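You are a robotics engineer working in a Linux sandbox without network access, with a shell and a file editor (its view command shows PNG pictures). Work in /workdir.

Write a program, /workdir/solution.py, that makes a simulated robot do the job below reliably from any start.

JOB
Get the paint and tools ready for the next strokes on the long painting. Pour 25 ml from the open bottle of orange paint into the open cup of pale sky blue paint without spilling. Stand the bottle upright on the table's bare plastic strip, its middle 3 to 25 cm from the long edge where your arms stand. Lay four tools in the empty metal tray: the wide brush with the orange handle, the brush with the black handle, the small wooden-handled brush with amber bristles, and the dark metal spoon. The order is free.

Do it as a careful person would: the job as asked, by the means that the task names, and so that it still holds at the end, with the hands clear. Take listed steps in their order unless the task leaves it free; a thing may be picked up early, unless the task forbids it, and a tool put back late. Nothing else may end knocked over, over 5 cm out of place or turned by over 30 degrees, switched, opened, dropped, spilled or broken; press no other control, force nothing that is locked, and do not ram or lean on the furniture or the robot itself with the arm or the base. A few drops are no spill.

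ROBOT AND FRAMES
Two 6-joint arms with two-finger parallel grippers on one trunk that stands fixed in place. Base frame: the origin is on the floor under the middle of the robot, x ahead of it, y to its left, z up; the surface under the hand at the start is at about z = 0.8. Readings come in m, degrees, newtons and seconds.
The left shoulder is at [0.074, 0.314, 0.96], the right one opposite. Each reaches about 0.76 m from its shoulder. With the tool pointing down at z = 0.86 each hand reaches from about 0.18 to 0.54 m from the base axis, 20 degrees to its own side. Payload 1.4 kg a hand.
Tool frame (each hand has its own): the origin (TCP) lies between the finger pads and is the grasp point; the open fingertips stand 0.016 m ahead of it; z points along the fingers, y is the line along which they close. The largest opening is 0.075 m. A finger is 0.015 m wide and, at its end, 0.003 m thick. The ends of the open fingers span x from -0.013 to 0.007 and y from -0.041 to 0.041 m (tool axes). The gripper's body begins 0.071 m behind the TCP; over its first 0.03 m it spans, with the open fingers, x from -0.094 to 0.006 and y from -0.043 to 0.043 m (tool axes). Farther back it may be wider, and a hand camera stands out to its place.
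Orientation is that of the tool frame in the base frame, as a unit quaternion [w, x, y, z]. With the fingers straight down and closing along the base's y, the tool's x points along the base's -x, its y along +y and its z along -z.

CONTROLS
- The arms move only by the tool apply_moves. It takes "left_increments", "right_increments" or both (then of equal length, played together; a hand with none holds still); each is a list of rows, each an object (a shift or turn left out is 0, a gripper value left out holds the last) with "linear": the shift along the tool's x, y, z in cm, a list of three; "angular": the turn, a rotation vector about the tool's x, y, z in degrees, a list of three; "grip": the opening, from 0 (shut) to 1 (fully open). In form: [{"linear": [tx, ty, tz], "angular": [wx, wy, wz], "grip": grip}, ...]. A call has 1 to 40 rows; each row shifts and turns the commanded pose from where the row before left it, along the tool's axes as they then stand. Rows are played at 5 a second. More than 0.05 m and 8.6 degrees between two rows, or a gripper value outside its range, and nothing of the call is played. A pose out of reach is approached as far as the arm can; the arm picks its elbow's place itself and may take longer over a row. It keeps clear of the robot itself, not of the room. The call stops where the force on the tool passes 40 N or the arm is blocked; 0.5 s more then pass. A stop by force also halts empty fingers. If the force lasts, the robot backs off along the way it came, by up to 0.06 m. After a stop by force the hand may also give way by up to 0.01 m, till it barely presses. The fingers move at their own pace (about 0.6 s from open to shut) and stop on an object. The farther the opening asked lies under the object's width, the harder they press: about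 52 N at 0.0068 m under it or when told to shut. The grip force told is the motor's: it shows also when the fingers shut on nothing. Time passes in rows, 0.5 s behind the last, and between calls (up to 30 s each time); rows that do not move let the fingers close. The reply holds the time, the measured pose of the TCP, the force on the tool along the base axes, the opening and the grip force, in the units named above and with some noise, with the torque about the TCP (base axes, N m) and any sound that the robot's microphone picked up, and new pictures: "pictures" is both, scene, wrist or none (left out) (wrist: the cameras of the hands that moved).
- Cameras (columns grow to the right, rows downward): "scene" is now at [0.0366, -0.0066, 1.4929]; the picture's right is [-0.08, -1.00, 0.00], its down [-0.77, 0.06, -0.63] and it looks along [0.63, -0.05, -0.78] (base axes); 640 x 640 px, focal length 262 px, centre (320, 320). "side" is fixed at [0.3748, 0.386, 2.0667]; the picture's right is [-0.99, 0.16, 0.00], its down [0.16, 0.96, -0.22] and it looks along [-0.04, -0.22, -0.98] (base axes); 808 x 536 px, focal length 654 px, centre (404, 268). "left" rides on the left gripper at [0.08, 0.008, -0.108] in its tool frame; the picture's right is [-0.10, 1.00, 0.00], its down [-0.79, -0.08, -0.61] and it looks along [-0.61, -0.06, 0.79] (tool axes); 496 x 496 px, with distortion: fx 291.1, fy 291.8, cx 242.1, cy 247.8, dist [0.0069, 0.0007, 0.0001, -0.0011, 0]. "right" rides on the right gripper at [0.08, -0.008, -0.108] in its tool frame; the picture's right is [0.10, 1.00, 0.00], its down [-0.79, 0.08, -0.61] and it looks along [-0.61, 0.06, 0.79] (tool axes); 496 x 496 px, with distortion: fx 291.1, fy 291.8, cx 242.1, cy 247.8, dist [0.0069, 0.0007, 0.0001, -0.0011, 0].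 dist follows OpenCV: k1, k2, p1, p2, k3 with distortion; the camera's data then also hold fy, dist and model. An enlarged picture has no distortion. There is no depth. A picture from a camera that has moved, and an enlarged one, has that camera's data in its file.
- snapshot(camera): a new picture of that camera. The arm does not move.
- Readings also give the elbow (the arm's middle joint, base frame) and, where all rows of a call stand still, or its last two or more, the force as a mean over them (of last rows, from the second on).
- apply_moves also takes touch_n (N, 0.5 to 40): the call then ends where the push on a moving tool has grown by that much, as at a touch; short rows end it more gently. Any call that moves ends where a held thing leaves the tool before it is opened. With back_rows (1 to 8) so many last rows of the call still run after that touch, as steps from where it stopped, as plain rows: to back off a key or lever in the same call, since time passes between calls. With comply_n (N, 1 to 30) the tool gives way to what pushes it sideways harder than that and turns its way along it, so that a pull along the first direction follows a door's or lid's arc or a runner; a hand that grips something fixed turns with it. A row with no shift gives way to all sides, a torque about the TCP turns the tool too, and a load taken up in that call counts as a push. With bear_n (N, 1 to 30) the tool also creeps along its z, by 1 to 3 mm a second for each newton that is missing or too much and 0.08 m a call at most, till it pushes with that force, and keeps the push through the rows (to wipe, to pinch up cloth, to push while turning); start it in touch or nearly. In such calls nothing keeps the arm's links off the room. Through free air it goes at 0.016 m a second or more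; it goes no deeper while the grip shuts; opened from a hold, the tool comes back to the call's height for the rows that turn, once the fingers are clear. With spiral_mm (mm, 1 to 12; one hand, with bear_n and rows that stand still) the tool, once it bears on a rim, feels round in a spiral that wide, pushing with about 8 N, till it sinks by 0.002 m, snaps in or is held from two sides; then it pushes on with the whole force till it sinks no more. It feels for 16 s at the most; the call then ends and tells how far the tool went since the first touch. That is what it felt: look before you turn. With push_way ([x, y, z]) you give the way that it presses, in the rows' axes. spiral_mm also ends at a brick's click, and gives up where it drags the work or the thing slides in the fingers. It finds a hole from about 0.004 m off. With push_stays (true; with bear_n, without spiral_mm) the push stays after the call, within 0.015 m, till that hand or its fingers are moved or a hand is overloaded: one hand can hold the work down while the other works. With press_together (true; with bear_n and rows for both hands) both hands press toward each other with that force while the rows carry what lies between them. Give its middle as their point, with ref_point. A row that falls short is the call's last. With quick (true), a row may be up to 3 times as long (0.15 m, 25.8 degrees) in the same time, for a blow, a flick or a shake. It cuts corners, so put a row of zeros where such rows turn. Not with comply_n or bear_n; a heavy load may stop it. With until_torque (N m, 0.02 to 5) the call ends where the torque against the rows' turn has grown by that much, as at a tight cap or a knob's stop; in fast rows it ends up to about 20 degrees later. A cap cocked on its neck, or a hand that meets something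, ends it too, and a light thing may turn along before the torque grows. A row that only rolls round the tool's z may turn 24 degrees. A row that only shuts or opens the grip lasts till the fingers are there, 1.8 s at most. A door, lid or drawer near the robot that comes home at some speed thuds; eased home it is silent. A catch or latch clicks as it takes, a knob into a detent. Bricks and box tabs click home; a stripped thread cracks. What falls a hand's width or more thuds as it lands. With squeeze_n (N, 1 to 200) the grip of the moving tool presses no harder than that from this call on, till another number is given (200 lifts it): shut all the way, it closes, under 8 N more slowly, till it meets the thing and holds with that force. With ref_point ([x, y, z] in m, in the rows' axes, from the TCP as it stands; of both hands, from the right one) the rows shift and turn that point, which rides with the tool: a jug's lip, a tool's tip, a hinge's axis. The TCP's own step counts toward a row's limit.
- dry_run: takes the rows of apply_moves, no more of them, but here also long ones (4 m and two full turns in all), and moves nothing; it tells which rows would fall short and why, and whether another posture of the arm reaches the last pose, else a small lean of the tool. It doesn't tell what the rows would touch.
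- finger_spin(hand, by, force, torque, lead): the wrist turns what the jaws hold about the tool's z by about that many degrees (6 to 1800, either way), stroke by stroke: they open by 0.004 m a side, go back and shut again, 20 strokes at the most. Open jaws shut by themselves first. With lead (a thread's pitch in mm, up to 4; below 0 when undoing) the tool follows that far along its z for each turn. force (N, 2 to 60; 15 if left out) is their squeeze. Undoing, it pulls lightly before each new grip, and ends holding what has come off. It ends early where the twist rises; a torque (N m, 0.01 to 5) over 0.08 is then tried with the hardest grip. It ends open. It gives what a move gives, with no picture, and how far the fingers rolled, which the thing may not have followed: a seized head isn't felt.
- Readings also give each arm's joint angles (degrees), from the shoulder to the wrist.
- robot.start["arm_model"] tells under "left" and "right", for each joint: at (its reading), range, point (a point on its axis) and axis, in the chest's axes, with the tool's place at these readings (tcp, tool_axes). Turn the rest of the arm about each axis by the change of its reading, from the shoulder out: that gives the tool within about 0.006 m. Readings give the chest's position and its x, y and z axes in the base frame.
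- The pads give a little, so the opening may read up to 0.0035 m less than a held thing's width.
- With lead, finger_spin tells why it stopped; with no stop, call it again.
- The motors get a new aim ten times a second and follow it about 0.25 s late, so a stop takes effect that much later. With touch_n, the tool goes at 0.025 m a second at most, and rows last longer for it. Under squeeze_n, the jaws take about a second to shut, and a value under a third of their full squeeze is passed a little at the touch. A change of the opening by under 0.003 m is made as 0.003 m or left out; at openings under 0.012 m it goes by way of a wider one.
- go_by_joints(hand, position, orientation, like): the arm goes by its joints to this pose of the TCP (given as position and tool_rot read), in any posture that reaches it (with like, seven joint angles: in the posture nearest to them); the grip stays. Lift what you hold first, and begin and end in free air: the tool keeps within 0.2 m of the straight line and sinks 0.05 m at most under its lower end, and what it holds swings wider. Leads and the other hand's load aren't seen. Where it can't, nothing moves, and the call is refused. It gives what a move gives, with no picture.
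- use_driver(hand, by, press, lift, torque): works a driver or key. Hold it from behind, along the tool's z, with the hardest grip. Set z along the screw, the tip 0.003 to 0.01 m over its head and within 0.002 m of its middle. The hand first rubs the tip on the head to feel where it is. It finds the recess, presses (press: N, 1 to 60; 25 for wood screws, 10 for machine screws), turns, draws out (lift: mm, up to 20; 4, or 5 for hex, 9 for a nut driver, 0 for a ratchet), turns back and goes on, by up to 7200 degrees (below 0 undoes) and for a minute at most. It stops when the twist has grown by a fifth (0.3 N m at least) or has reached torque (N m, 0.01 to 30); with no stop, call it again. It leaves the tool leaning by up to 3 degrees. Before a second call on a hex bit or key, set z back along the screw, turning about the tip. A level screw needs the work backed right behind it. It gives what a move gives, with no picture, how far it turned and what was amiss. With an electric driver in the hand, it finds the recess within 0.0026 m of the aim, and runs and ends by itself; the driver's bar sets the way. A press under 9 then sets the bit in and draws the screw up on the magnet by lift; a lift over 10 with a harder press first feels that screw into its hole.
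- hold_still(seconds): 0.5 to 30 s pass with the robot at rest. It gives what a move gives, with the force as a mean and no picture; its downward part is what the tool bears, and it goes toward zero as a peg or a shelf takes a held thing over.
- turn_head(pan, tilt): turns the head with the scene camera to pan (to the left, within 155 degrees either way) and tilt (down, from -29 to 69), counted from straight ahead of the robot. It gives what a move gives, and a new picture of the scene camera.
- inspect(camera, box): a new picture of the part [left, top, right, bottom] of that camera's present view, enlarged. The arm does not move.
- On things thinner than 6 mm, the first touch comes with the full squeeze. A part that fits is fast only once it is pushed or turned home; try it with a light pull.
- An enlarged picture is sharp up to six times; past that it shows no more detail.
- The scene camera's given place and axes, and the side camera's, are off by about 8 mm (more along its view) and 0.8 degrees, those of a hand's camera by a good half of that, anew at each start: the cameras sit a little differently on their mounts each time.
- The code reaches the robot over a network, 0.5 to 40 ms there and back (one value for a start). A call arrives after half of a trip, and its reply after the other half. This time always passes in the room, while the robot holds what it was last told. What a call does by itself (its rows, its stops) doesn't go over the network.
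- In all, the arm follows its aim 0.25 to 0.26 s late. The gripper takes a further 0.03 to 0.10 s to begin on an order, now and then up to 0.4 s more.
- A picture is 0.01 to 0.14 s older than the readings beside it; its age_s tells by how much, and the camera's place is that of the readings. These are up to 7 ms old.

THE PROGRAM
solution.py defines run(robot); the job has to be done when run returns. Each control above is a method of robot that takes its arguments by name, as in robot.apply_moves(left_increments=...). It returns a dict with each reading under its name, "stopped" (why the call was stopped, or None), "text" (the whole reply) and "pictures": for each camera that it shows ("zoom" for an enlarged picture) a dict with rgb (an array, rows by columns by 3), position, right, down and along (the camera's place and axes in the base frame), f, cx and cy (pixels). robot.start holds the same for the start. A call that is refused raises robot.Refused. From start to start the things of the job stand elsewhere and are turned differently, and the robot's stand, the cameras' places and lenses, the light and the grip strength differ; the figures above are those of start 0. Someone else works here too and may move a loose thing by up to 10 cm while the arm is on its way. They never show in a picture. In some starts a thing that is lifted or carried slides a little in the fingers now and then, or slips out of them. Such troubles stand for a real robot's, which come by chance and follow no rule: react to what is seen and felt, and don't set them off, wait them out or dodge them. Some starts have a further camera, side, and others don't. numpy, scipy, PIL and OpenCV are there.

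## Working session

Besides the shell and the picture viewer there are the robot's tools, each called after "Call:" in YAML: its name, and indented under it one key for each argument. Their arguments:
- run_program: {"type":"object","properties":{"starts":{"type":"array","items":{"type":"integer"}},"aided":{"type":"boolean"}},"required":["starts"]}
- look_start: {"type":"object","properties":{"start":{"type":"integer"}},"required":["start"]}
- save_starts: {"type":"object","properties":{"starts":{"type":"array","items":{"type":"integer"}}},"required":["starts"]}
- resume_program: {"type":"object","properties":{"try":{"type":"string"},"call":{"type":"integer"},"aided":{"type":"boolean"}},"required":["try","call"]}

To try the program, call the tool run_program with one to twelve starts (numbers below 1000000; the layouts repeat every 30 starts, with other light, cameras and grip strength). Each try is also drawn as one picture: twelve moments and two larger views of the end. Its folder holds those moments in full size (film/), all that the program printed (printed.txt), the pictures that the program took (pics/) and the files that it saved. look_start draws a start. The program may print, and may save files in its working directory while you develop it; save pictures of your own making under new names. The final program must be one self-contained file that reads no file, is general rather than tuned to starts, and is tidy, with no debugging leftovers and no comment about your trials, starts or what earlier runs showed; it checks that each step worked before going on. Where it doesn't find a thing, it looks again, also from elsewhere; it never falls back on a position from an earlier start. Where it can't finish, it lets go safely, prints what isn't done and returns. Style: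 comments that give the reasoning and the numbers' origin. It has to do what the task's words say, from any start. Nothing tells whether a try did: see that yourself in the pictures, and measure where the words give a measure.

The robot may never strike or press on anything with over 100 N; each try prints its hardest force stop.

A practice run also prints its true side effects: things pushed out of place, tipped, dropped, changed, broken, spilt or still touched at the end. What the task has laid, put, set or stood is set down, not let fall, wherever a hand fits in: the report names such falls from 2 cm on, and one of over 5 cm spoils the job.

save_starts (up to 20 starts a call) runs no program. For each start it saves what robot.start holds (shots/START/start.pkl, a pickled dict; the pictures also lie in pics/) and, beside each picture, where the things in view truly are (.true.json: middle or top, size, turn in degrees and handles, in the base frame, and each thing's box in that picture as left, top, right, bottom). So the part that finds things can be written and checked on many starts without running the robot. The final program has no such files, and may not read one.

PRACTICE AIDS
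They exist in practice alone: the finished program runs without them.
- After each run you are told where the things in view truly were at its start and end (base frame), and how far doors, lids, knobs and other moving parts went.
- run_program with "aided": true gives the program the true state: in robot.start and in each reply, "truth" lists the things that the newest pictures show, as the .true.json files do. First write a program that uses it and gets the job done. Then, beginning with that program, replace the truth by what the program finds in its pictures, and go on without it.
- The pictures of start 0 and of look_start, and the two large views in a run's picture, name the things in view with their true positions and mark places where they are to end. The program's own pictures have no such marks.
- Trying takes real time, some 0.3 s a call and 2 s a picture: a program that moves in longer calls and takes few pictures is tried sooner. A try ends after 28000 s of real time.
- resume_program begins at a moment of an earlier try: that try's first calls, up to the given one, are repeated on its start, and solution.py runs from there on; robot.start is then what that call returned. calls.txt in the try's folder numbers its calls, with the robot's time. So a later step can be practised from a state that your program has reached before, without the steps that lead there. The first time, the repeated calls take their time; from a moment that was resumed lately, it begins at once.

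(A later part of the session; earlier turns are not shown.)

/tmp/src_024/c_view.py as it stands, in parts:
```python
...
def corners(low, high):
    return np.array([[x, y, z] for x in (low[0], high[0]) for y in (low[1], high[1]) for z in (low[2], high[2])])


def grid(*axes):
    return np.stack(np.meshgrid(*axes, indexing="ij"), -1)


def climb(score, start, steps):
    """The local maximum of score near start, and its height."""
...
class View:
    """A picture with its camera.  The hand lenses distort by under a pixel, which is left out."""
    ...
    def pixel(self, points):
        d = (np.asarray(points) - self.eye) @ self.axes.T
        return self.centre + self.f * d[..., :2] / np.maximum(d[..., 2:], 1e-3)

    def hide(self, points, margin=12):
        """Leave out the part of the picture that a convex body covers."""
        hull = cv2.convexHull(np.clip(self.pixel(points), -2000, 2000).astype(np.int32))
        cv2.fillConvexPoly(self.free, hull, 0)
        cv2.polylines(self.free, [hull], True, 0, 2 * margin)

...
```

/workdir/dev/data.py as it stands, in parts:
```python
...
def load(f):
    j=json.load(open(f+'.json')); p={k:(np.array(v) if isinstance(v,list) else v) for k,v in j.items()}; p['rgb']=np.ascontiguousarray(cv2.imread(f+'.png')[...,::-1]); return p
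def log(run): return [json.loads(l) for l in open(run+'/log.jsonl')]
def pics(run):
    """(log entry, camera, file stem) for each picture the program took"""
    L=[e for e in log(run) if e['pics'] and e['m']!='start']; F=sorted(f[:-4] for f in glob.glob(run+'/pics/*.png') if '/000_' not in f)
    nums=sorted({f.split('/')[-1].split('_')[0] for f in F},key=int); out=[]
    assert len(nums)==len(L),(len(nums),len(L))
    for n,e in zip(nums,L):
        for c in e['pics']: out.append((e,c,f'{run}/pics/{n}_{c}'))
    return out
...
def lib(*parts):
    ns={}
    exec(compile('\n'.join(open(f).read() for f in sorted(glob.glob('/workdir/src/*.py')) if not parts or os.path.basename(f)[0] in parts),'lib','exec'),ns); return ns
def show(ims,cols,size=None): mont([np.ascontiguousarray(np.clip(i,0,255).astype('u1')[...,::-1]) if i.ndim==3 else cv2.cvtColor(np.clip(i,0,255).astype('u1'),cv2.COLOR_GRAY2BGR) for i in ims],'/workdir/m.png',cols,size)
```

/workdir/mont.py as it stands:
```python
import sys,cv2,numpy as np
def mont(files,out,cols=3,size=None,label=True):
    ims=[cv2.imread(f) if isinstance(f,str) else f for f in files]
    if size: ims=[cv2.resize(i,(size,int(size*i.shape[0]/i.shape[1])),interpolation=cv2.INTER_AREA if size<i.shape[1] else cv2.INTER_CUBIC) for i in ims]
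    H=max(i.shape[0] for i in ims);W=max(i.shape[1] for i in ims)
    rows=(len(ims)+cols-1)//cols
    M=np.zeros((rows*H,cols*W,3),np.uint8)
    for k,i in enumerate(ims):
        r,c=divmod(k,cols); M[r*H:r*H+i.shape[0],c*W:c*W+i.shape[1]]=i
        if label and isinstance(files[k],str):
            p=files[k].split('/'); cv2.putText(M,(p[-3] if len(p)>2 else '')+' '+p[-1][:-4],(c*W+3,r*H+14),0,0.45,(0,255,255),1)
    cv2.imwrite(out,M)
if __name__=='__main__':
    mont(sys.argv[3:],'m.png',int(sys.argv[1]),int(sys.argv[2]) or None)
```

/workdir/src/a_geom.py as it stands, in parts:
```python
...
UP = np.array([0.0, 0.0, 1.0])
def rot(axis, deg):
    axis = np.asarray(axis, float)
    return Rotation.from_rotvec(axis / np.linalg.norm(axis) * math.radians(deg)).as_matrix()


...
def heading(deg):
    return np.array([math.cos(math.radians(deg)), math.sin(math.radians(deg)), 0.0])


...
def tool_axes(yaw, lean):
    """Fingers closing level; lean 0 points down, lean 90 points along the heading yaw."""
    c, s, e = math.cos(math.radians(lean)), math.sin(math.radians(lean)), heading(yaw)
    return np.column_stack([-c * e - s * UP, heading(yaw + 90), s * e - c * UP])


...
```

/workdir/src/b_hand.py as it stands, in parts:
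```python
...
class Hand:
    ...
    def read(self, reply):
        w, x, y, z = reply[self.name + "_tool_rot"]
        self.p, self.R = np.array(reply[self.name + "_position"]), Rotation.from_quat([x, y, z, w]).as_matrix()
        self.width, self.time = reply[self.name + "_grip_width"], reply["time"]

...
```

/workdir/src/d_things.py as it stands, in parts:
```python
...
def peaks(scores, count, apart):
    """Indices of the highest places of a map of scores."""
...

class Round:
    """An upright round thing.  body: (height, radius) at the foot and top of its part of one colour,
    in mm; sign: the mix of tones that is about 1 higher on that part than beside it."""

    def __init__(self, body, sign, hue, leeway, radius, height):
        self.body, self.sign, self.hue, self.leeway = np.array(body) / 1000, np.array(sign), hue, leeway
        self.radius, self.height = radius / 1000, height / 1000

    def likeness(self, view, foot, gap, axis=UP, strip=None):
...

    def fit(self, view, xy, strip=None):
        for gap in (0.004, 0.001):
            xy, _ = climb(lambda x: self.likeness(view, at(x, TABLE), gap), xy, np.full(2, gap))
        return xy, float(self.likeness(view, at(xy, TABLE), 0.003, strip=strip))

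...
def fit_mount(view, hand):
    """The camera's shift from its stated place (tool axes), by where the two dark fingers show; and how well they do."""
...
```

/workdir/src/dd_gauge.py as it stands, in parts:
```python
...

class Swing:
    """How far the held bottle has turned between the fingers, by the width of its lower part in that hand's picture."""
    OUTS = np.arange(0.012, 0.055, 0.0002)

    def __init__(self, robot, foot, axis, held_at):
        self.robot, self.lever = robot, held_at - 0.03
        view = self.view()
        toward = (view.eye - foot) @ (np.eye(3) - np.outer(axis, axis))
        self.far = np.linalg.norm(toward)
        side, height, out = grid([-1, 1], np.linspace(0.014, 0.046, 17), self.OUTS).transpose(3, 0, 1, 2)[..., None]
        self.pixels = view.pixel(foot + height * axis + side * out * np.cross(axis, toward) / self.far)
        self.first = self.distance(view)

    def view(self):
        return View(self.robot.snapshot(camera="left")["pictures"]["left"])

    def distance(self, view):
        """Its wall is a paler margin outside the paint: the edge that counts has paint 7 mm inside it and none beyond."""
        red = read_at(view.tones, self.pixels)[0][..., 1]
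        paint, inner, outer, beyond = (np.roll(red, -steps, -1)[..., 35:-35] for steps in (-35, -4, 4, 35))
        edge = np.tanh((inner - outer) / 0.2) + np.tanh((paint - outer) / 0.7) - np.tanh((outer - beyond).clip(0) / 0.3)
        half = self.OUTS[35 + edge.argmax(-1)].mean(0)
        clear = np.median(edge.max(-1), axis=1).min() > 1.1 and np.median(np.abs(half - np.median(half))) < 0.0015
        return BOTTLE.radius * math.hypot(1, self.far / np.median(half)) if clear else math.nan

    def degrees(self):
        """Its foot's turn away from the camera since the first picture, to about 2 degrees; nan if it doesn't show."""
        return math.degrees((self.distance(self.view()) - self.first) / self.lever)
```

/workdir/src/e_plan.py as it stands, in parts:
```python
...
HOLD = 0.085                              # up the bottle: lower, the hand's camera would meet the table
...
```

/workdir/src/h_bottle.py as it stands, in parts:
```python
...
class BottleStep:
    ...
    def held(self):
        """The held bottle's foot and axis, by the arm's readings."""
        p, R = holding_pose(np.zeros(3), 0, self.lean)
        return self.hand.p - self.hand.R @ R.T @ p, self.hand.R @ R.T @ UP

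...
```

View /workdir/m.png

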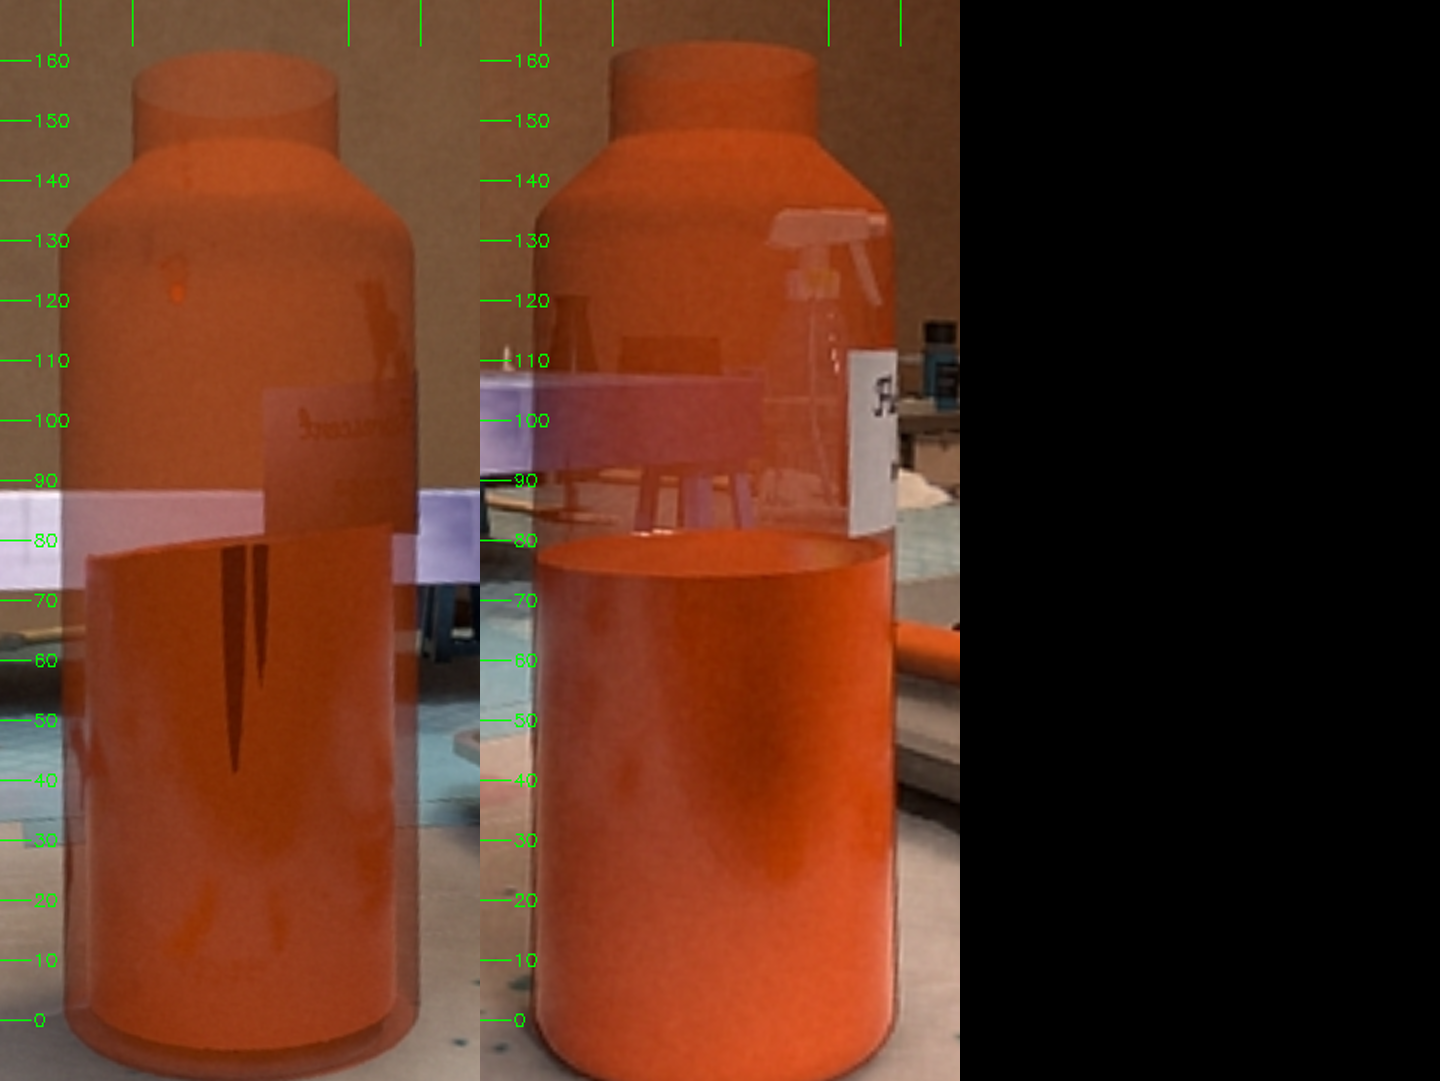

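```bash
cd /workdir; cp -r src /tmp/src_027; python3 - <<'E'
s=open('src/d_things.py').read()
old=s[s.index("class Round:"):s.index("    def fit(self, view, xy, strip=None):")]
new='''def round_outline(eye, foot, axis, samples):
    """Points on a round thing's outline, and the ways out of it across the view; foot: one or many places.

    samples: rows of height, radius and place round the near half (-1 and 1 are the flanks).
    """
    height, radius, around = samples.T[..., None]
    foot = np.asarray(foot)[..., None, :]
    toward = (eye - foot) @ (np.eye(3) - np.outer(axis, axis))
    far = np.linalg.norm(toward, axis=-1, keepdims=True)
    angle = around * np.arccos(np.minimum(radius / far, 1))
    out = (toward * np.cos(angle) + np.cross(axis, toward) * np.sin(angle)) / far
    edge = foot + out * radius + height * axis
    ray = (edge - eye) / np.linalg.norm(edge - eye, axis=-1, keepdims=True)
    out -= ray * (out * ray).sum(-1, keepdims=True)
    return edge, out / np.linalg.norm(out, axis=-1, keepdims=True)


class Round:
    """An upright round thing.  body: (height, radius) at the foot and top of its part of one colour,
    in mm; sign: the mix of tones that is about 1 higher on that part than beside it."""

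    def __init__(self, body, sign, hue, leeway, radius, height):
        flank = np.linspace(*body, 8)[1:] / 1000
        self.samples = np.array([(*ring, side) for side in (1, -1) for ring in flank]
                                + [(*np.divide(body[0], 1000), around) for around in np.linspace(-0.83, 0.83, 7)])
        self.sign, self.hue, self.leeway = np.array(sign), hue, leeway
        self.radius, self.height = radius / 1000, height / 1000

    def likeness(self, view, foot, gap, axis=UP, strip=None):
        """Contrast along its outline, both flanks and the near half of its foot; foot: one or many places."""
        edge, out = round_outline(view.eye, foot, axis, self.samples)
        (inner, seen), (outer, also) = view.read(edge - gap * out), view.read(edge + gap * out)
        score = np.tanh((inner - outer) @ self.sign)
        if strip is not None:             # tells it from other things of its shape
            core = view.read(np.asarray(foot)[..., None, :] + self.samples[:4, :1] * axis)[0]
            off = np.median(np.linalg.norm((core - strip)[..., 1:] - self.hue, axis=-1), axis=-1, keepdims=True)
            score = score * np.clip(2 - off / self.leeway, 0, 1)
        return (score * seen * also).sum(-1) / np.maximum((seen * also).sum(-1), 0.6 * len(self.samples))

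'''
s=s.replace(old,new); open('src/d_things.py','w').write(s)
s=open('src/dd_gauge.py').read()
s=s[:s.index("class Swing:")]+'''# ---------------------------------------------------------------- how the bottle sits in the hand
# lean: of the hand against the bottle; the TCP is so high up its axis and so deep beyond it.
Seat = namedtuple("Seat", "lean height depth")


def seated(seat):
    """The held bottle's foot and axis in the tool frame."""
    R = tool_axes(0, seat[0])
    return -(np.multiply.outer(seat[1], UP) + np.multiply.outer(seat[2], heading(0))) @ R, UP @ R


class SeatWatch:
    """Follows the held bottle's outline in that hand's pictures: it can slide and turn between the fingers."""
    SAMPLES = np.array([(z, 0.03, side) for z in np.linspace(0.004, 0.127, 18) for side in (1, -1)]
                       + [(0, 0.03, around) for around in np.linspace(-0.8, 0.8, 10)]
                       + [(0.131, 0.03, side * around) for around in (0.6, 0.68, 0.76, 0.84) for side in (1, -1)])
    STEPS = np.array([1.5, 0.002, 0.002, 0.001, 0.5])

    def __init__(self, robot, hand, seat):
        self.robot, self.view, self.seat = robot, None, np.array(seat)
        view = self.view = self.picture()
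        view.eye, view.axes = (view.eye - hand.p) @ hand.R + hand.mount[0], view.axes @ hand.R
        view.hide(corners((-0.09, -0.07, -0.058), (0.006, 0.07, -0.075)), margin=6)
        # The first picture also gives the camera's own shift and roll, which then stay.
        fit = np.array([*seat, 0, 0])
        shifts = grid([0], [0], [0], np.linspace(-0.008, 0.008, 9), np.linspace(-4, 4, 5)).reshape(-1, 5)
        fit = max(fit + shifts, key=lambda x: self.score(x[:3], x[3:], 0.002))
        for gap in (0.002, 0.0008):
            fit, score = climb(lambda x: self.score(x[:3], x[3:], gap), fit, self.STEPS)
        self.first, self.fit, self.skew, self.s = fit[:3], fit[:3], fit[3:], score

    def picture(self):
        return View(self.robot.snapshot(camera="left")["pictures"]["left"])

    def score(self, seat, skew, gap):
        """Its wall is a paler margin outside the paint: the edge that counts has no more red beyond it."""
        foot, axis = seated(seat)
        roll = rot(self.view.eye, skew[1])
        edge, out = round_outline(self.view.eye, foot @ roll.T + (0, skew[0], 0), roll @ axis, self.SAMPLES)
        (inner, seen), (outer, also), (beyond, _) = (self.view.read(edge + far * out) for far in (-gap, gap, gap + 0.005))
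        score = np.tanh((inner - outer)[..., 1] / 0.2) - np.tanh((outer - beyond)[..., 1].clip(0) / 0.4)
        return (score * seen * also).sum(-1) / np.maximum((seen * also).sum(-1), 0.7 * len(self.SAMPLES))

    def look(self):
        """Its Seat now, or None if it doesn't show."""
        self.view.tones = self.picture().tones
        height, depth = grid(np.arange(0.06, 0.135, 0.004), np.arange(-0.024, 0.03, 0.004)).reshape(-1, 2).T
        leans = np.arange(30, 90, 3)
        scores = np.array([self.score((lean, height, depth), self.skew, 0.0015) for lean in leans])
        i, j = next(peaks(scores, 1, 0))
        self.fit, self.s = max((climb(lambda x: self.score(x, self.skew, 0.0008), start, self.STEPS[:3])
                               for start in (self.fit, (leans[i], height[j], depth[j]))), key=lambda fit: fit[1])
        return Seat(*(self.seat + self.fit - self.first))
'''
open('src/dd_gauge.py','w').write(s)
E
cat > /tmp/hb3.py <<'E'
from data import *
import pickle,time,itertools as it, multiprocessing as mp
globals().update({k:v for k,v in lib().items() if k!='log'})
S=pickle.load(open('/tmp/held.pk','rb'))
class Rb:
    def snapshot(s,camera): return {'pictures':{'left':load(s.x['f'])}}
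class H: pass
def hand(e):
    h=H(); w,a,b,c=e['left_tool_rot']; h.p,h.R,h.width=np.array(e['left_position']),Rotation.from_quat([a,b,c,w]).as_matrix(),e['left_grip_width']; h.mount=np.zeros(3),0; return h
def one(Q):
    rb=Rb(); rb.x=Q[0]; h=hand(Q[0]['e']); 
    try:
        e,c,f=next(p for p in pics(Q[0]['run']) if p[1]=='left'); h0=hand(log(Q[0]['run'])[0]); 
        if h0.width>0.07: h.mount=fit_mount(View(load(f)),h0)
    except Exception as e: pass
    w=SeatWatch(rb,h,Seat(69,HOLD,0.002)); out='%s %d first %s skew %s s%.2f\n'%(Q[0]['run'],Q[0]['k'],w.first*[1,1e3,1e3],w.skew*[1e3,1],w.s); ims=[]
    t0=time.process_time()
    for i,x in enumerate(Q[1:]):
        if 2<i<len(Q)-6 and i%4: continue
        rb.x=x; s=w.look(); h=hand(x['e'])
        if s is None: out+='  None %.2f\n'%w.s; continue
        foot,axis=seated(s); c=h.p+h.R@(foot+0.079*axis); tilt=np.degrees(np.arccos((h.R@axis)[2])); t=x['t']
        out+='  #%d %5.1f %5.1f %5.1f s%.2f | tilt %3.0f true %s dc %s\n'%(x['e']['n'],s[0],s[1]*1e3,s[2]*1e3,w.s,tilt,t and t['tilt'],t and ((c-t['centre'])*1e3).round())
    return out+'  t %.1f'%(time.process_time()-t0)
if __name__=='__main__':
    G=[list(g) for k,g in it.groupby(S,lambda x:(x['run'],x['k'])) if any(a in k[0] for a in sys.argv[1:])]
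    for o in mp.Pool(2).map(one,G): print(o)
E
./py /tmp/hb3.py 027_start43 027_start27 027_start44 027_start41
```

```text
runs/027_start27 1 first [66.0558 86.18    5.2781] skew [-0.0036  0.3372] s0.79
  #224  67.8  82.6   0.7 s0.89 | tilt  39 true 37 dc [-2. -4.  5.]
  #236  68.1  81.1   2.0 s0.86 | tilt  39 true 37 dc [-3. -2.  8.]
  #247  57.9  80.6   1.6 s0.90 | tilt  45 true 42 dc [-3. -1.  9.]
  #253  57.4  81.2   1.6 s0.85 | tilt  52 true 50 dc [-3. -4.  9.]
  #265  52.6  83.2   1.3 s0.75 | tilt  53 true 53 dc [-2. -2.  8.]
  #277  53.0  82.8   1.3 s0.73 | tilt  59 true 58 dc [-2. -3.  9.]
  #289  52.3  83.6   1.3 s0.72 | tilt  64 true 64 dc [-3. -4.  9.]
  #301  53.5  82.4   1.1 s0.72 | tilt  67 true 66 dc [-3. -4.  9.]
  #313  52.6  83.5   1.2 s0.72 | tilt  69 true 69 dc [-4. -5.  8.]
  #325  54.1  82.2   0.8 s0.73 | tilt  73 true 71 dc [-3. -6.  9.]
  #337  54.5  81.9   0.4 s0.70 | tilt  76 true 74 dc [-4. -7.  9.]
  #349  54.4  82.2   0.2 s0.71 | tilt  78 true 76 dc [-4. -7.  8.]
  #361  53.8  82.2   0.7 s0.72 | tilt  80 true 78 dc [-4. -7.  9.]
  #367  52.7  83.1   1.2 s0.73 | tilt  80 true 80 dc [-5. -6.  9.]
  #370  52.4  83.5   1.2 s0.72 | tilt  80 true 80 dc [-5. -5.  9.]
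  #373  53.0  82.7   1.3 s0.73 | tilt  82 true 81 dc [-5. -6.  9.]
  #412  44.2  89.0   1.0 s0.63 | tilt   8 true 6 dc [ 0. -1.  9.]
  #414  44.7  88.3   0.8 s0.67 | tilt   2 true 4 dc [ 1. -2.  8.]
  t 2.8
runs/027_start41 1 first [65.8732 88.8948  9.8672] skew [-0.1531  0.8573] s0.77
  #208  70.6  75.5   0.1 s0.83 | tilt  42 true 39 dc [ 3. -8.  2.]
  #219  70.5  75.4   0.0 s0.84 | tilt  41 true 39 dc [ 3. -9.  2.]
  #226  70.0  75.3   0.6 s0.81 | tilt  55 true 52 dc [ 3. -7.  1.]
  #232  70.4  75.2   0.6 s0.82 | tilt  58 true 55 dc [ 3. -8.  1.]
  #244  70.3  75.3   0.4 s0.83 | tilt  63 true 61 dc [ 3. -8.  0.]
  #256  70.2  75.3   0.6 s0.83 | tilt  67 true 65 dc [ 2. -8. -0.]
  #268  70.1  75.3   0.5 s0.83 | tilt  70 true 67 dc [ 3. -8. -1.]
  #280  69.8  75.3   0.6 s0.83 | tilt  72 true 70 dc [ 3. -8. -1.]
  #292  70.0  75.2   0.7 s0.82 | tilt  74 true 72 dc [ 2. -8. -1.]
  #304  70.0  75.3   0.6 s0.81 | tilt  76 true 74 dc [ 3. -8. -1.]
  #316  69.6  75.2   1.0 s0.83 | tilt  78 true 76 dc [ 2. -7. -1.]
  #325  69.5  75.2   1.1 s0.83 | tilt  80 true 78 dc [ 2. -8. -2.]
  #328  69.7  75.4   0.7 s0.83 | tilt  80 true 78 dc [ 3. -8. -1.]
  #331  69.7  75.2   0.9 s0.83 | tilt  81 true 79 dc [ 3. -7. -2.]
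  #334  70.0  75.2   0.7 s0.83 | tilt  82 true 80 dc [ 2. -8. -2.]
  #375  68.9  75.4   0.7 s0.88 | tilt   3 true 5 dc [ 5. -4. 11.]
  t 2.4
runs/027_start43 1 first [66.7658 78.9048  9.6203] skew [0.5155 0.5035] s0.68
  #215  65.5 118.0  17.0 s0.66 | tilt  36 true 37 dc [-2.  0. -9.]
  #222  56.5 114.6  18.6 s0.59 | tilt  15 true 14 dc [ 7. -4. -4.]
  #224  56.8 114.8  18.8 s0.60 | tilt  15 true 14 dc [ 6. -4. -4.]
  t 0.5
runs/027_start43 2 first [68.3728 83.2388  3.7805] skew [0.2121 0.5087] s0.67
  #264  69.3  83.9   2.8 s0.67 | tilt  40 true 40 dc [-2. -1. -1.]
  #275  68.8  84.8   1.8 s0.70 | tilt  40 true 41 dc [-2. -1. -2.]
  #286  68.8  84.5   2.3 s0.75 | tilt  54 true 55 dc [-2.  1. -1.]
  #292  68.7  84.6   2.3 s0.77 | tilt  56 true 57 dc [-1.  1. -1.]
  #304  68.8  84.4   2.6 s0.75 | tilt  62 true 63 dc [-2.  1. -1.]
  #316  69.1  84.8   1.8 s0.73 | tilt  67 true 67 dc [-2.  1. -1.]
  #328  68.7  84.6   2.3 s0.73 | tilt  68 true 69 dc [-1.  1. -0.]
  #340  69.4  84.9   1.5 s0.75 | tilt  71 true 71 dc [-1.  1. -1.]
  #352  68.8  84.6   2.5 s0.78 | tilt  73 true 74 dc [-2.  1. -1.]
  #361  68.7  84.5   2.5 s0.79 | tilt  75 true 75 dc [-2.  1. -0.]
  #364  68.5  84.7   2.6 s0.77 | tilt  75 true 76 dc [-2.  1. -0.]
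  #367  68.5  84.7   2.6 s0.77 | tilt  76 true 77 dc [-1.  2.  0.]
  #370  68.6  84.5   2.7 s0.73 | tilt  77 true 77 dc [-1.  1. -0.]
  #409  68.8  84.5   2.2 s0.73 | tilt   1 true 3 dc [ 3. -1. -0.]
  t 2.2
runs/027_start44 1 first [69.1619 83.3155  2.8642] skew [-0.4659 -0.4451] s0.79
  #231  64.3  85.8   1.3 s0.67 | tilt  36 true 36 dc [ 2. -1. -3.]
  #243  64.4  86.2   1.1 s0.68 | tilt  43 true 42 dc [ 2.  0. -3.]
  #250  64.3  86.0   1.6 s0.61 | tilt  56 true 55 dc [1. 1. 1.]
  #256  65.6  86.4   0.0 s0.62 | tilt  60 true 58 dc [ 3. -0. -0.]
  #268  65.3  86.4   0.3 s0.63 | tilt  66 true 64 dc [3. 0. 1.]
  #280  65.1  86.2   0.6 s0.63 | tilt  70 true 68 dc [2. 0. 2.]
  #292  65.2  85.9   1.1 s0.61 | tilt  72 true 70 dc [ 2. -1.  3.]
  #304  64.6  85.5   2.2 s0.62 | tilt  74 true 72 dc [ 2. -2.  5.]
  #316  65.1  86.6   0.3 s0.61 | tilt  77 true 74 dc [ 2. -0.  3.]
  #328  63.3  86.1   2.3 s0.62 | tilt  77 true 77 dc [ 2. -1.  6.]
  #340  64.6  85.3   2.5 s0.58 | tilt  81 true 79 dc [ 3. -2.  6.]
  #343  64.7  85.7   1.8 s0.59 | tilt  81 true 80 dc [ 3. -2.  6.]
  #346  64.5  85.9   1.9 s0.57 | tilt  82 true 80 dc [ 3. -2.  6.]
  #387  59.2  88.0  -0.1 s0.57 | tilt   2 true 1 dc [ 8.  2. -5.]
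  #389  61.3  85.8   1.9 s0.56 | tilt   8 true 5 dc [ 6.  4. -2.]
  t 2.4
```

```bash
cd /workdir; cat > /tmp/hb4.py <<'E'
exec(open('/tmp/hb3.py').read().split("def one")[0])
ims=[]
for run,idx in (('027_start41',(0,1,10)),('027_start43',(0,1,2)),('027_start44',(0,1,20))):
    Q=[x for x in S if run in x['run']]; rb=Rb(); rb.x=Q[0]; h=hand(Q[0]['e'])
    e,c,f=next(p for p in pics(Q[0]['run']) if p[1]=='left'); h.mount=fit_mount(View(load(f)),hand(log(Q[0]['run'])[0])); print(h.mount)
    w=SeatWatch(rb,h,Seat(69,HOLD,0.002))
    for i in idx:
        rb.x=Q[i]
        if i: w.look()
        foot,axis=seated(w.fit); roll=rot(w.view.eye,w.skew[1]); edge,out=round_outline(w.view.eye,foot@roll.T+(0,w.skew[0],0),roll@axis,w.SAMPLES)
        im=cv2.resize(load(Q[i]['f'])['rgb'],None,fx=2,fy=2)
        for u,fr in zip(w.view.pixel(edge),w.view.read(edge)[1]): cv2.circle(im,(int(u[0]*2+1),int(u[1]*2+1)),2,(0,255,0) if fr else (255,0,255),-1)
        ims.append(im[:800,200:720]); print(run,i,w.fit*[1,1e3,1e3],w.s)
show(ims,5,400)
E
./py /tmp/hb4.py
```

```text
(array([ 0.0026, -0.0041,  0.0003]), 0.8466474413871765)
027_start41 0 [65.8732 88.8948  9.8672] 0.7740747928619385
027_start41 1 [67.4599 79.3877  7.9801] 0.8259804248809814
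027_start41 10 [67.1116 79.1756  8.3357] 0.8212053179740906
(array([ 0.004 ,  0.001 , -0.0021]), 0.8273122906684875)
027_start43 0 [66.7658 78.9048  9.6203] 0.6811458468437195
027_start43 1 [ 63.2614 111.9284  24.6036] 0.6600529551506042
027_start43 2 [ 54.2974 108.472   26.1856] 0.5913596749305725
(array([ 0.0065, -0.0049, -0.0059]), 0.8194481134414673)
027_start44 0 [69.1619 83.3155  2.8642] 0.7936954498291016
027_start44 1 [64.4289 84.1123  2.1284] 0.6701280474662781
027_start44 20 [64.6493 83.8787  3.0366] 0.6241703629493713
```

View /workdir/m.png

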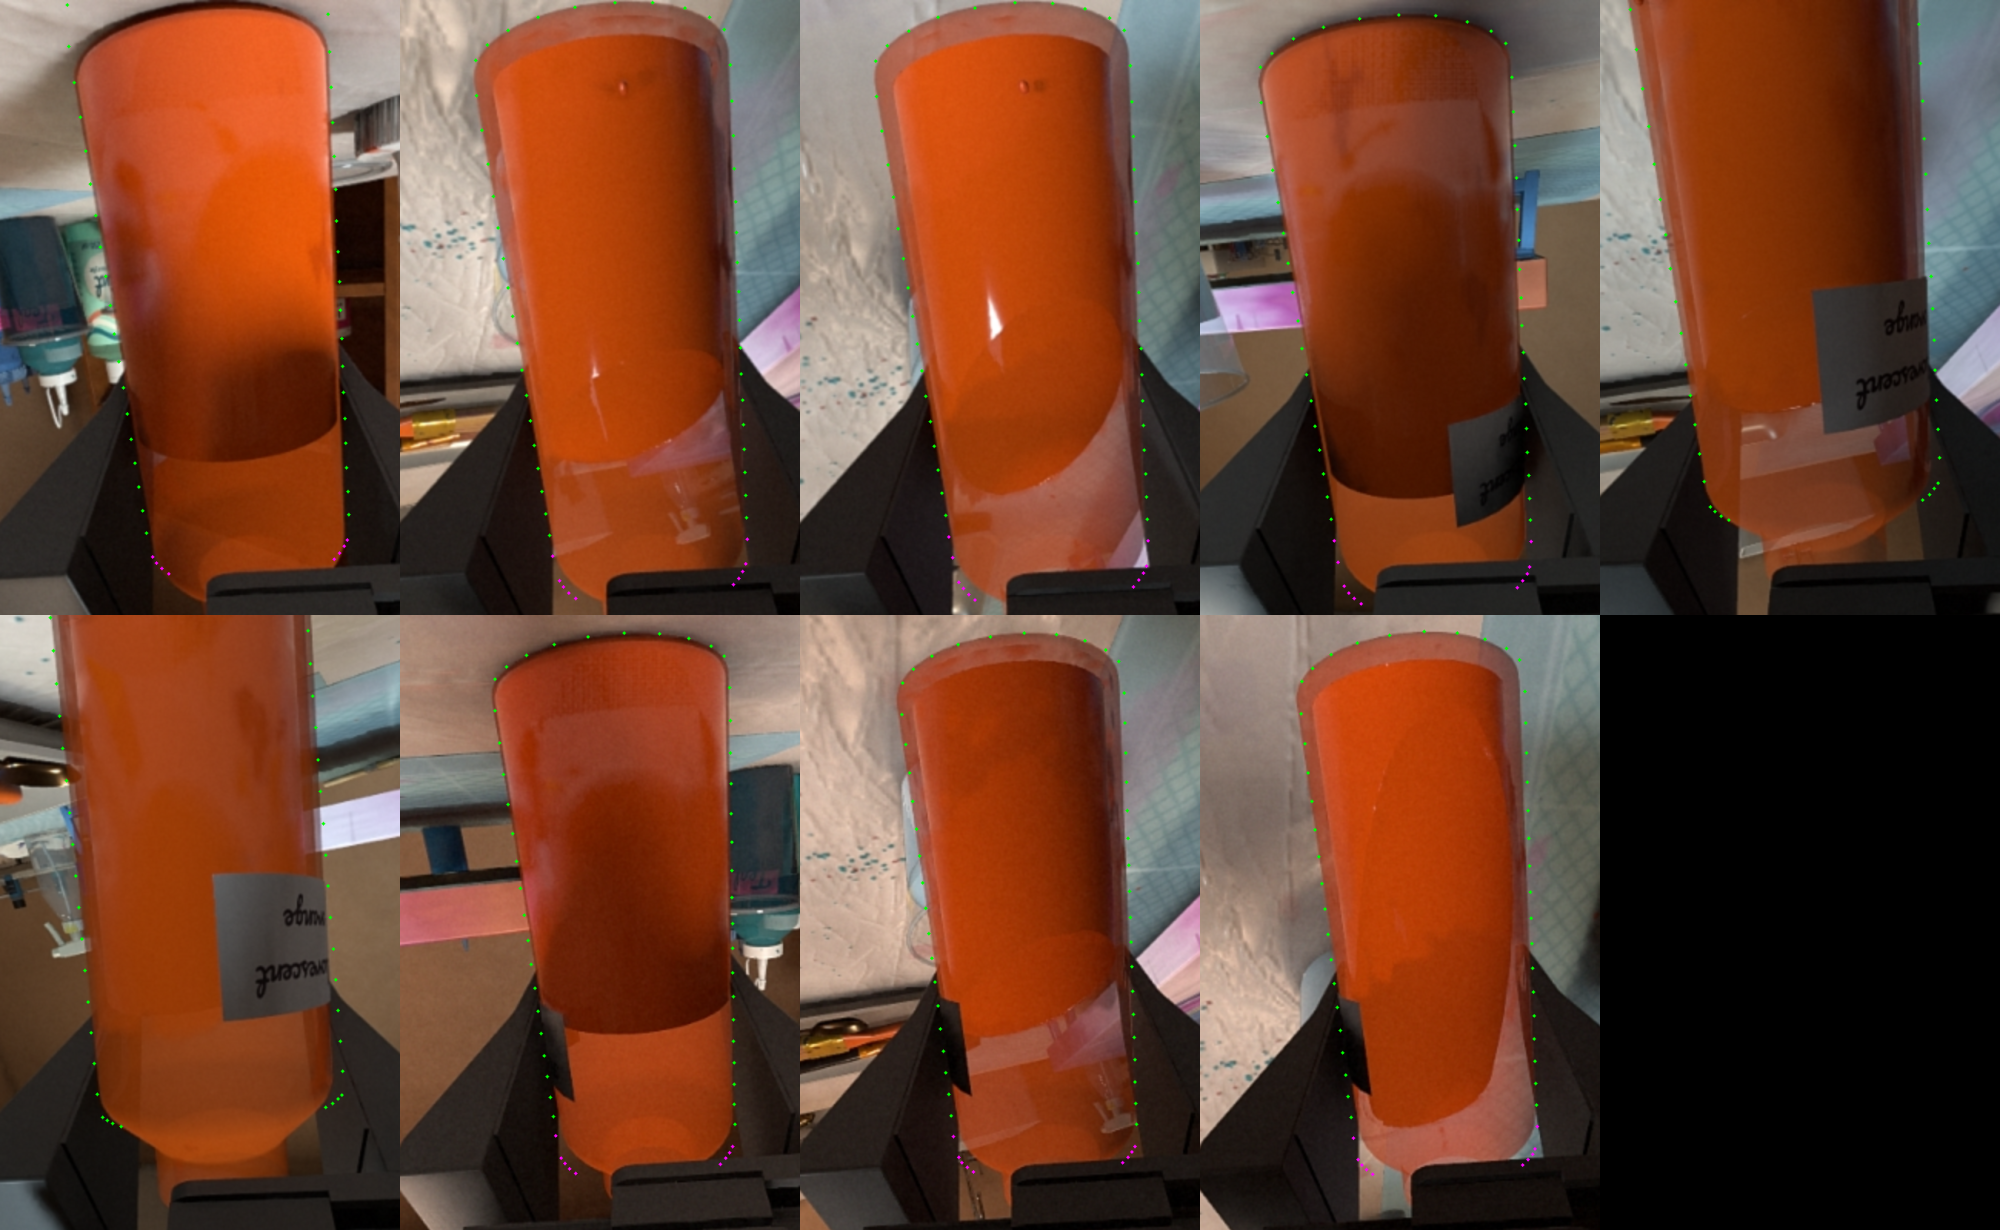

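```bash
cd /workdir; python3 - <<'E'
s=open('src/dd_gauge.py').read()
s=s[:s.index("def seated(seat):")]+'''# Its outline, as for round_outline: both flanks, the foot, and the shoulder beside the neck.
SILHOUETTE = np.array([(z, 0.0295, side) for z in np.linspace(0.004, 0.125, 18) for side in (1, -1)]
                      + [(0, 0.0295, around) for around in np.linspace(-0.8, 0.8, 10)]
                      + [(0.13, 0.0295, side * around) for around in (0.6, 0.68, 0.76, 0.84) for side in (1, -1)])


def seated(lean, height, depth):
    """The held bottle's foot and axis in the tool frame; height and depth: one or many."""
    R = tool_axes(0, lean)
    return -(np.multiply.outer(height, UP) + np.multiply.outer(depth, heading(0))) @ R, UP @ R


def find_seat(view, hand, last):
    """The held bottle's Seat, to about 3 degrees and 5 mm, from that hand's picture; and how well it shows."""
    view.hide(corners((-0.09, -0.07, -0.062), (0.006, 0.07, -0.075)) @ hand.R.T + hand.p, margin=3)

    def outline(lean, height, depth, aside, roll, gap):
        """Its wall is a paler margin outside the paint: the edge that counts has no more red beyond it."""
        R = rot(view.eye - hand.p, roll) @ hand.R
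        foot, axis = seated(lean, height, depth)
        edge, out = round_outline(view.eye, hand.p + (foot + (0, aside, 0)) @ R.T, R @ axis, SILHOUETTE)
        (inner, seen), (outer, also), (beyond, _) = (view.read(edge + far * out) for far in (-gap, gap, gap + 0.005))
        score = np.tanh((inner - outer)[..., 1] / 0.2) - np.tanh((outer - beyond)[..., 1].clip(0) / 0.4)
        return np.where(seen * also > 0.5, score, 0.3).mean(-1)

    def fit(start):
        for gap in (0.002, 0.0008):
            start, score = climb(lambda x: outline(*x, gap), start, gap * np.array([1000, 1.5, 1.5, 0.7, 400]))
        return start, score

    leans, places = np.arange(30, 90, 3), grid(np.arange(0.06, 0.135, 0.004), np.arange(-0.024, 0.03, 0.004)).reshape(-1, 2)
    i, j = next(peaks(np.array([outline(lean, *places.T, 0, 0, 0.002) for lean in leans]), 1, 0))
    best, score = max(fit((*last, 0, 0)), fit((leans[i], *places[j], 0, 0)), key=lambda found: found[1])
    return Seat(*best[:3]), score
'''
open('src/dd_gauge.py','w').write(s)
E
cat > /tmp/hb3.py <<'E'
from data import *
import pickle,time,itertools as it, multiprocessing as mp
globals().update({k:v for k,v in lib().items() if k!='log'})
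S=pickle.load(open('/tmp/held.pk','rb'))
class H: pass
def hand(e):
    h=H(); w,a,b,c=e['left_tool_rot']; h.p,h.R,h.width=np.array(e['left_position']),Rotation.from_quat([a,b,c,w]).as_matrix(),e['left_grip_width']; return h
def one(Q):
    run=Q[0]['run'].replace('025_','024_'); m=np.zeros(3)
    try:
        e,c,f=next(p for p in pics(run) if p[1]=='left'); m=fit_mount(View(load(f)),hand(log(run)[0]))[0]
    except Exception as e: print('no mount',run)
    out='%s %d\n'%(Q[0]['run'],Q[0]['k']); s=Seat(69,HOLD,0.002); t0=time.process_time(); n=0
    for i,x in enumerate(Q):
        if 2<i<len(Q)-3 and i%7: continue
        h=hand(x['e']); v=View(load(x['f'])); v.eye+=h.R@m; s,sc=find_seat(v,h,s); n+=1
        foot,axis=seated(*s); c=h.p+h.R@(foot+0.079*axis); tilt=np.degrees(np.arccos((h.R@axis)[2])); t=x['t']
        out+='  %3.0f %3.0f %3.0f s%.2f dt%s |'%(s[0],s[1]*1e3,s[2]*1e3,sc,t and '%3.0f'%(tilt-t['tilt']))+'\n'*(n%5==0)
    return out+'  t %.2f'%((time.process_time()-t0)/n)
if __name__=='__main__':
    G=[list(g) for k,g in it.groupby(S,lambda x:(x['run'],x['k'])) if any(a in k[0] for a in sys.argv[1:])]
    for o in mp.Pool(2).map(one,G): print(o)
E
./py /tmp/hb3.py 02
```

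```text
no mount runs/024_start24
runs/025_start24 0
   68  94  12 s0.64 dt  3 |   67  94  12 s0.66 dt  1 |   67  93  10 s0.67 dt -2 |   68  92   9 s0.72 dt -1 |   66  92  10 s0.74 dt -1 |
   67  91   9 s0.68 dt -1 |   64  93  12 s0.62 dt  2 |  t 0.31
runs/025_start27 0
   67  81   7 s0.72 dt  1 |   66  80   9 s0.70 dt -2 |   67  81   7 s0.73 dt  1 |   65  81   8 s0.74 dt -0 |   65  81   8 s0.76 dt -0 |
   66  81   8 s0.70 dt  1 |   63  84   9 s0.77 dt  2 |  t 0.30
runs/025_start48 0
   67  83   8 s0.62 dt  1 |   68  80   8 s0.70 dt  1 |   69  80   7 s0.71 dt -3 |   69  80   7 s0.72 dt -2 |   65  81  11 s0.44 dt  5 |
   58  79   7 s0.77 dt -2 |   56  80   8 s0.76 dt  3 |  t 0.32
runs/025_start49 0
   67  80   9 s0.67 dt  6 |   67  79   9 s0.69 dt -1 |   66  88   9 s0.69 dt -1 |   66  89   9 s0.68 dt -2 |   56  82  10 s0.67 dt -1 |
   56  80   9 s0.70 dt -2 |   57  80   9 s0.71 dt  3 |  t 0.31
runs/027_start27 1
   66  81   8 s0.73 dt  4 |   65  83   5 s0.76 dt -1 |   66  82   6 s0.75 dt  0 |   51  82   6 s0.78 dt -1 |   52  81   6 s0.77 dt  0 |
   52  81   6 s0.75 dt  0 |   51  82   6 s0.75 dt -1 |   51  81   6 s0.76 dt -1 |   52  81   6 s0.76 dt -0 |   52  81   5 s0.75 dt -0 |
   44  87   5 s0.78 dt  2 |   44  87   5 s0.79 dt -3 |  t 0.30
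runs/027_start38 1
   69 129  11 s0.51 dt  3 |   70  80  10 s0.64 dt -2 |   70  81  10 s0.62 dt -1 |   69  92  10 s0.59 dt -2 |   71  89  10 s0.57 dt -0 |
   71  89   9 s0.61 dt  0 |   70  92  10 s0.62 dt -1 |   68  81   9 s0.58 dt -0 |   68  79  10 s0.59 dt  1 |   69  78  10 s0.59 dt  1 |
   67  78  11 s0.64 dt -1 |  t 0.32
runs/027_start40 1
   60  78  10 s0.72 dt  2 |   59  79   9 s0.76 dt -3 |   59  79   9 s0.77 dt -4 |   59  79   9 s0.76 dt -3 |   59  79   9 s0.77 dt -2 |
   59  78   9 s0.76 dt -3 |   59  78   9 s0.76 dt -3 |   59  78  10 s0.75 dt -3 |   59  79  10 s0.76 dt -2 |  t 0.30
runs/027_start41 1
   67  79  11 s0.68 dt  2 |   68  78   9 s0.75 dt  1 |   68  79   9 s0.77 dt  0 |   67  78   9 s0.74 dt -0 |   67  78   9 s0.74 dt -0 |
   67  78   9 s0.74 dt -1 |   67  78   9 s0.72 dt -0 |   67  78   9 s0.72 dt -0 |   67  78   9 s0.71 dt  0 |   68  78   9 s0.71 dt -0 |
   66  79  10 s0.78 dt -2 |  t 0.30
runs/027_start42 1
   67  83  11 s0.69 dt  2 |   67  82  11 s0.69 dt -1 |   67  79  11 s0.71 dt -1 |   66  81  11 s0.67 dt -1 |   66  87  10 s0.70 dt -2 |
   67  88  11 s0.70 dt -1 |   66  87  11 s0.70 dt -1 |   66  88  11 s0.70 dt -2 |   66  89  11 s0.71 dt -2 |   66  87  11 s0.71 dt -2 |
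   65  86  12 s0.67 dt  1 |  t 0.29
runs/027_start43 1
   67  78  11 s0.62 dt  3 |   65 112  25 s0.71 dt -1 |   58 108  25 s0.59 dt -0 |   57 107  24 s0.60 dt  0 |  t 0.32
runs/027_start43 2
   68  82   6 s0.60 dt  1 |   68  81   7 s0.66 dt -1 |   66  81   8 s0.68 dt -3 |   69  82   6 s0.67 dt -1 |   69  81   6 s0.68 dt -1 |
   70  82   4 s0.67 dt  1 |   69  82   6 s0.74 dt -0 |   68  82   6 s0.70 dt -1 |   69  81   6 s0.69 dt  0 |   69  82   6 s0.67 dt -2 |
  t 0.31
runs/027_start44 1
   68  83   6 s0.72 dt  1 |   67  85   0 s0.66 dt  3 |   64  84   4 s0.73 dt  1 |   66  85   1 s0.67 dt  3 |   66  83   5 s0.67 dt  3 |
   67  85   1 s0.64 dt  4 |   65  83   5 s0.65 dt  2 |   65  84   4 s0.63 dt  2 |   58  86   4 s0.67 dt  1 |   57  86   4 s0.60 dt -1 |
  t 0.30
runs/027_start48 1
   67  84   6 s0.70 dt  4 |   70  89   4 s0.71 dt -3 |   70  88   4 s0.68 dt -2 |   68  91   6 s0.72 dt -4 |   68  90   5 s0.70 dt -4 |
   68  93   7 s0.67 dt -4 |   68  92   6 s0.68 dt -3 |   69  82   5 s0.69 dt -3 |   69  82   6 s0.69 dt -3 |   69  83   6 s0.69 dt -4 |
  t 0.29
```

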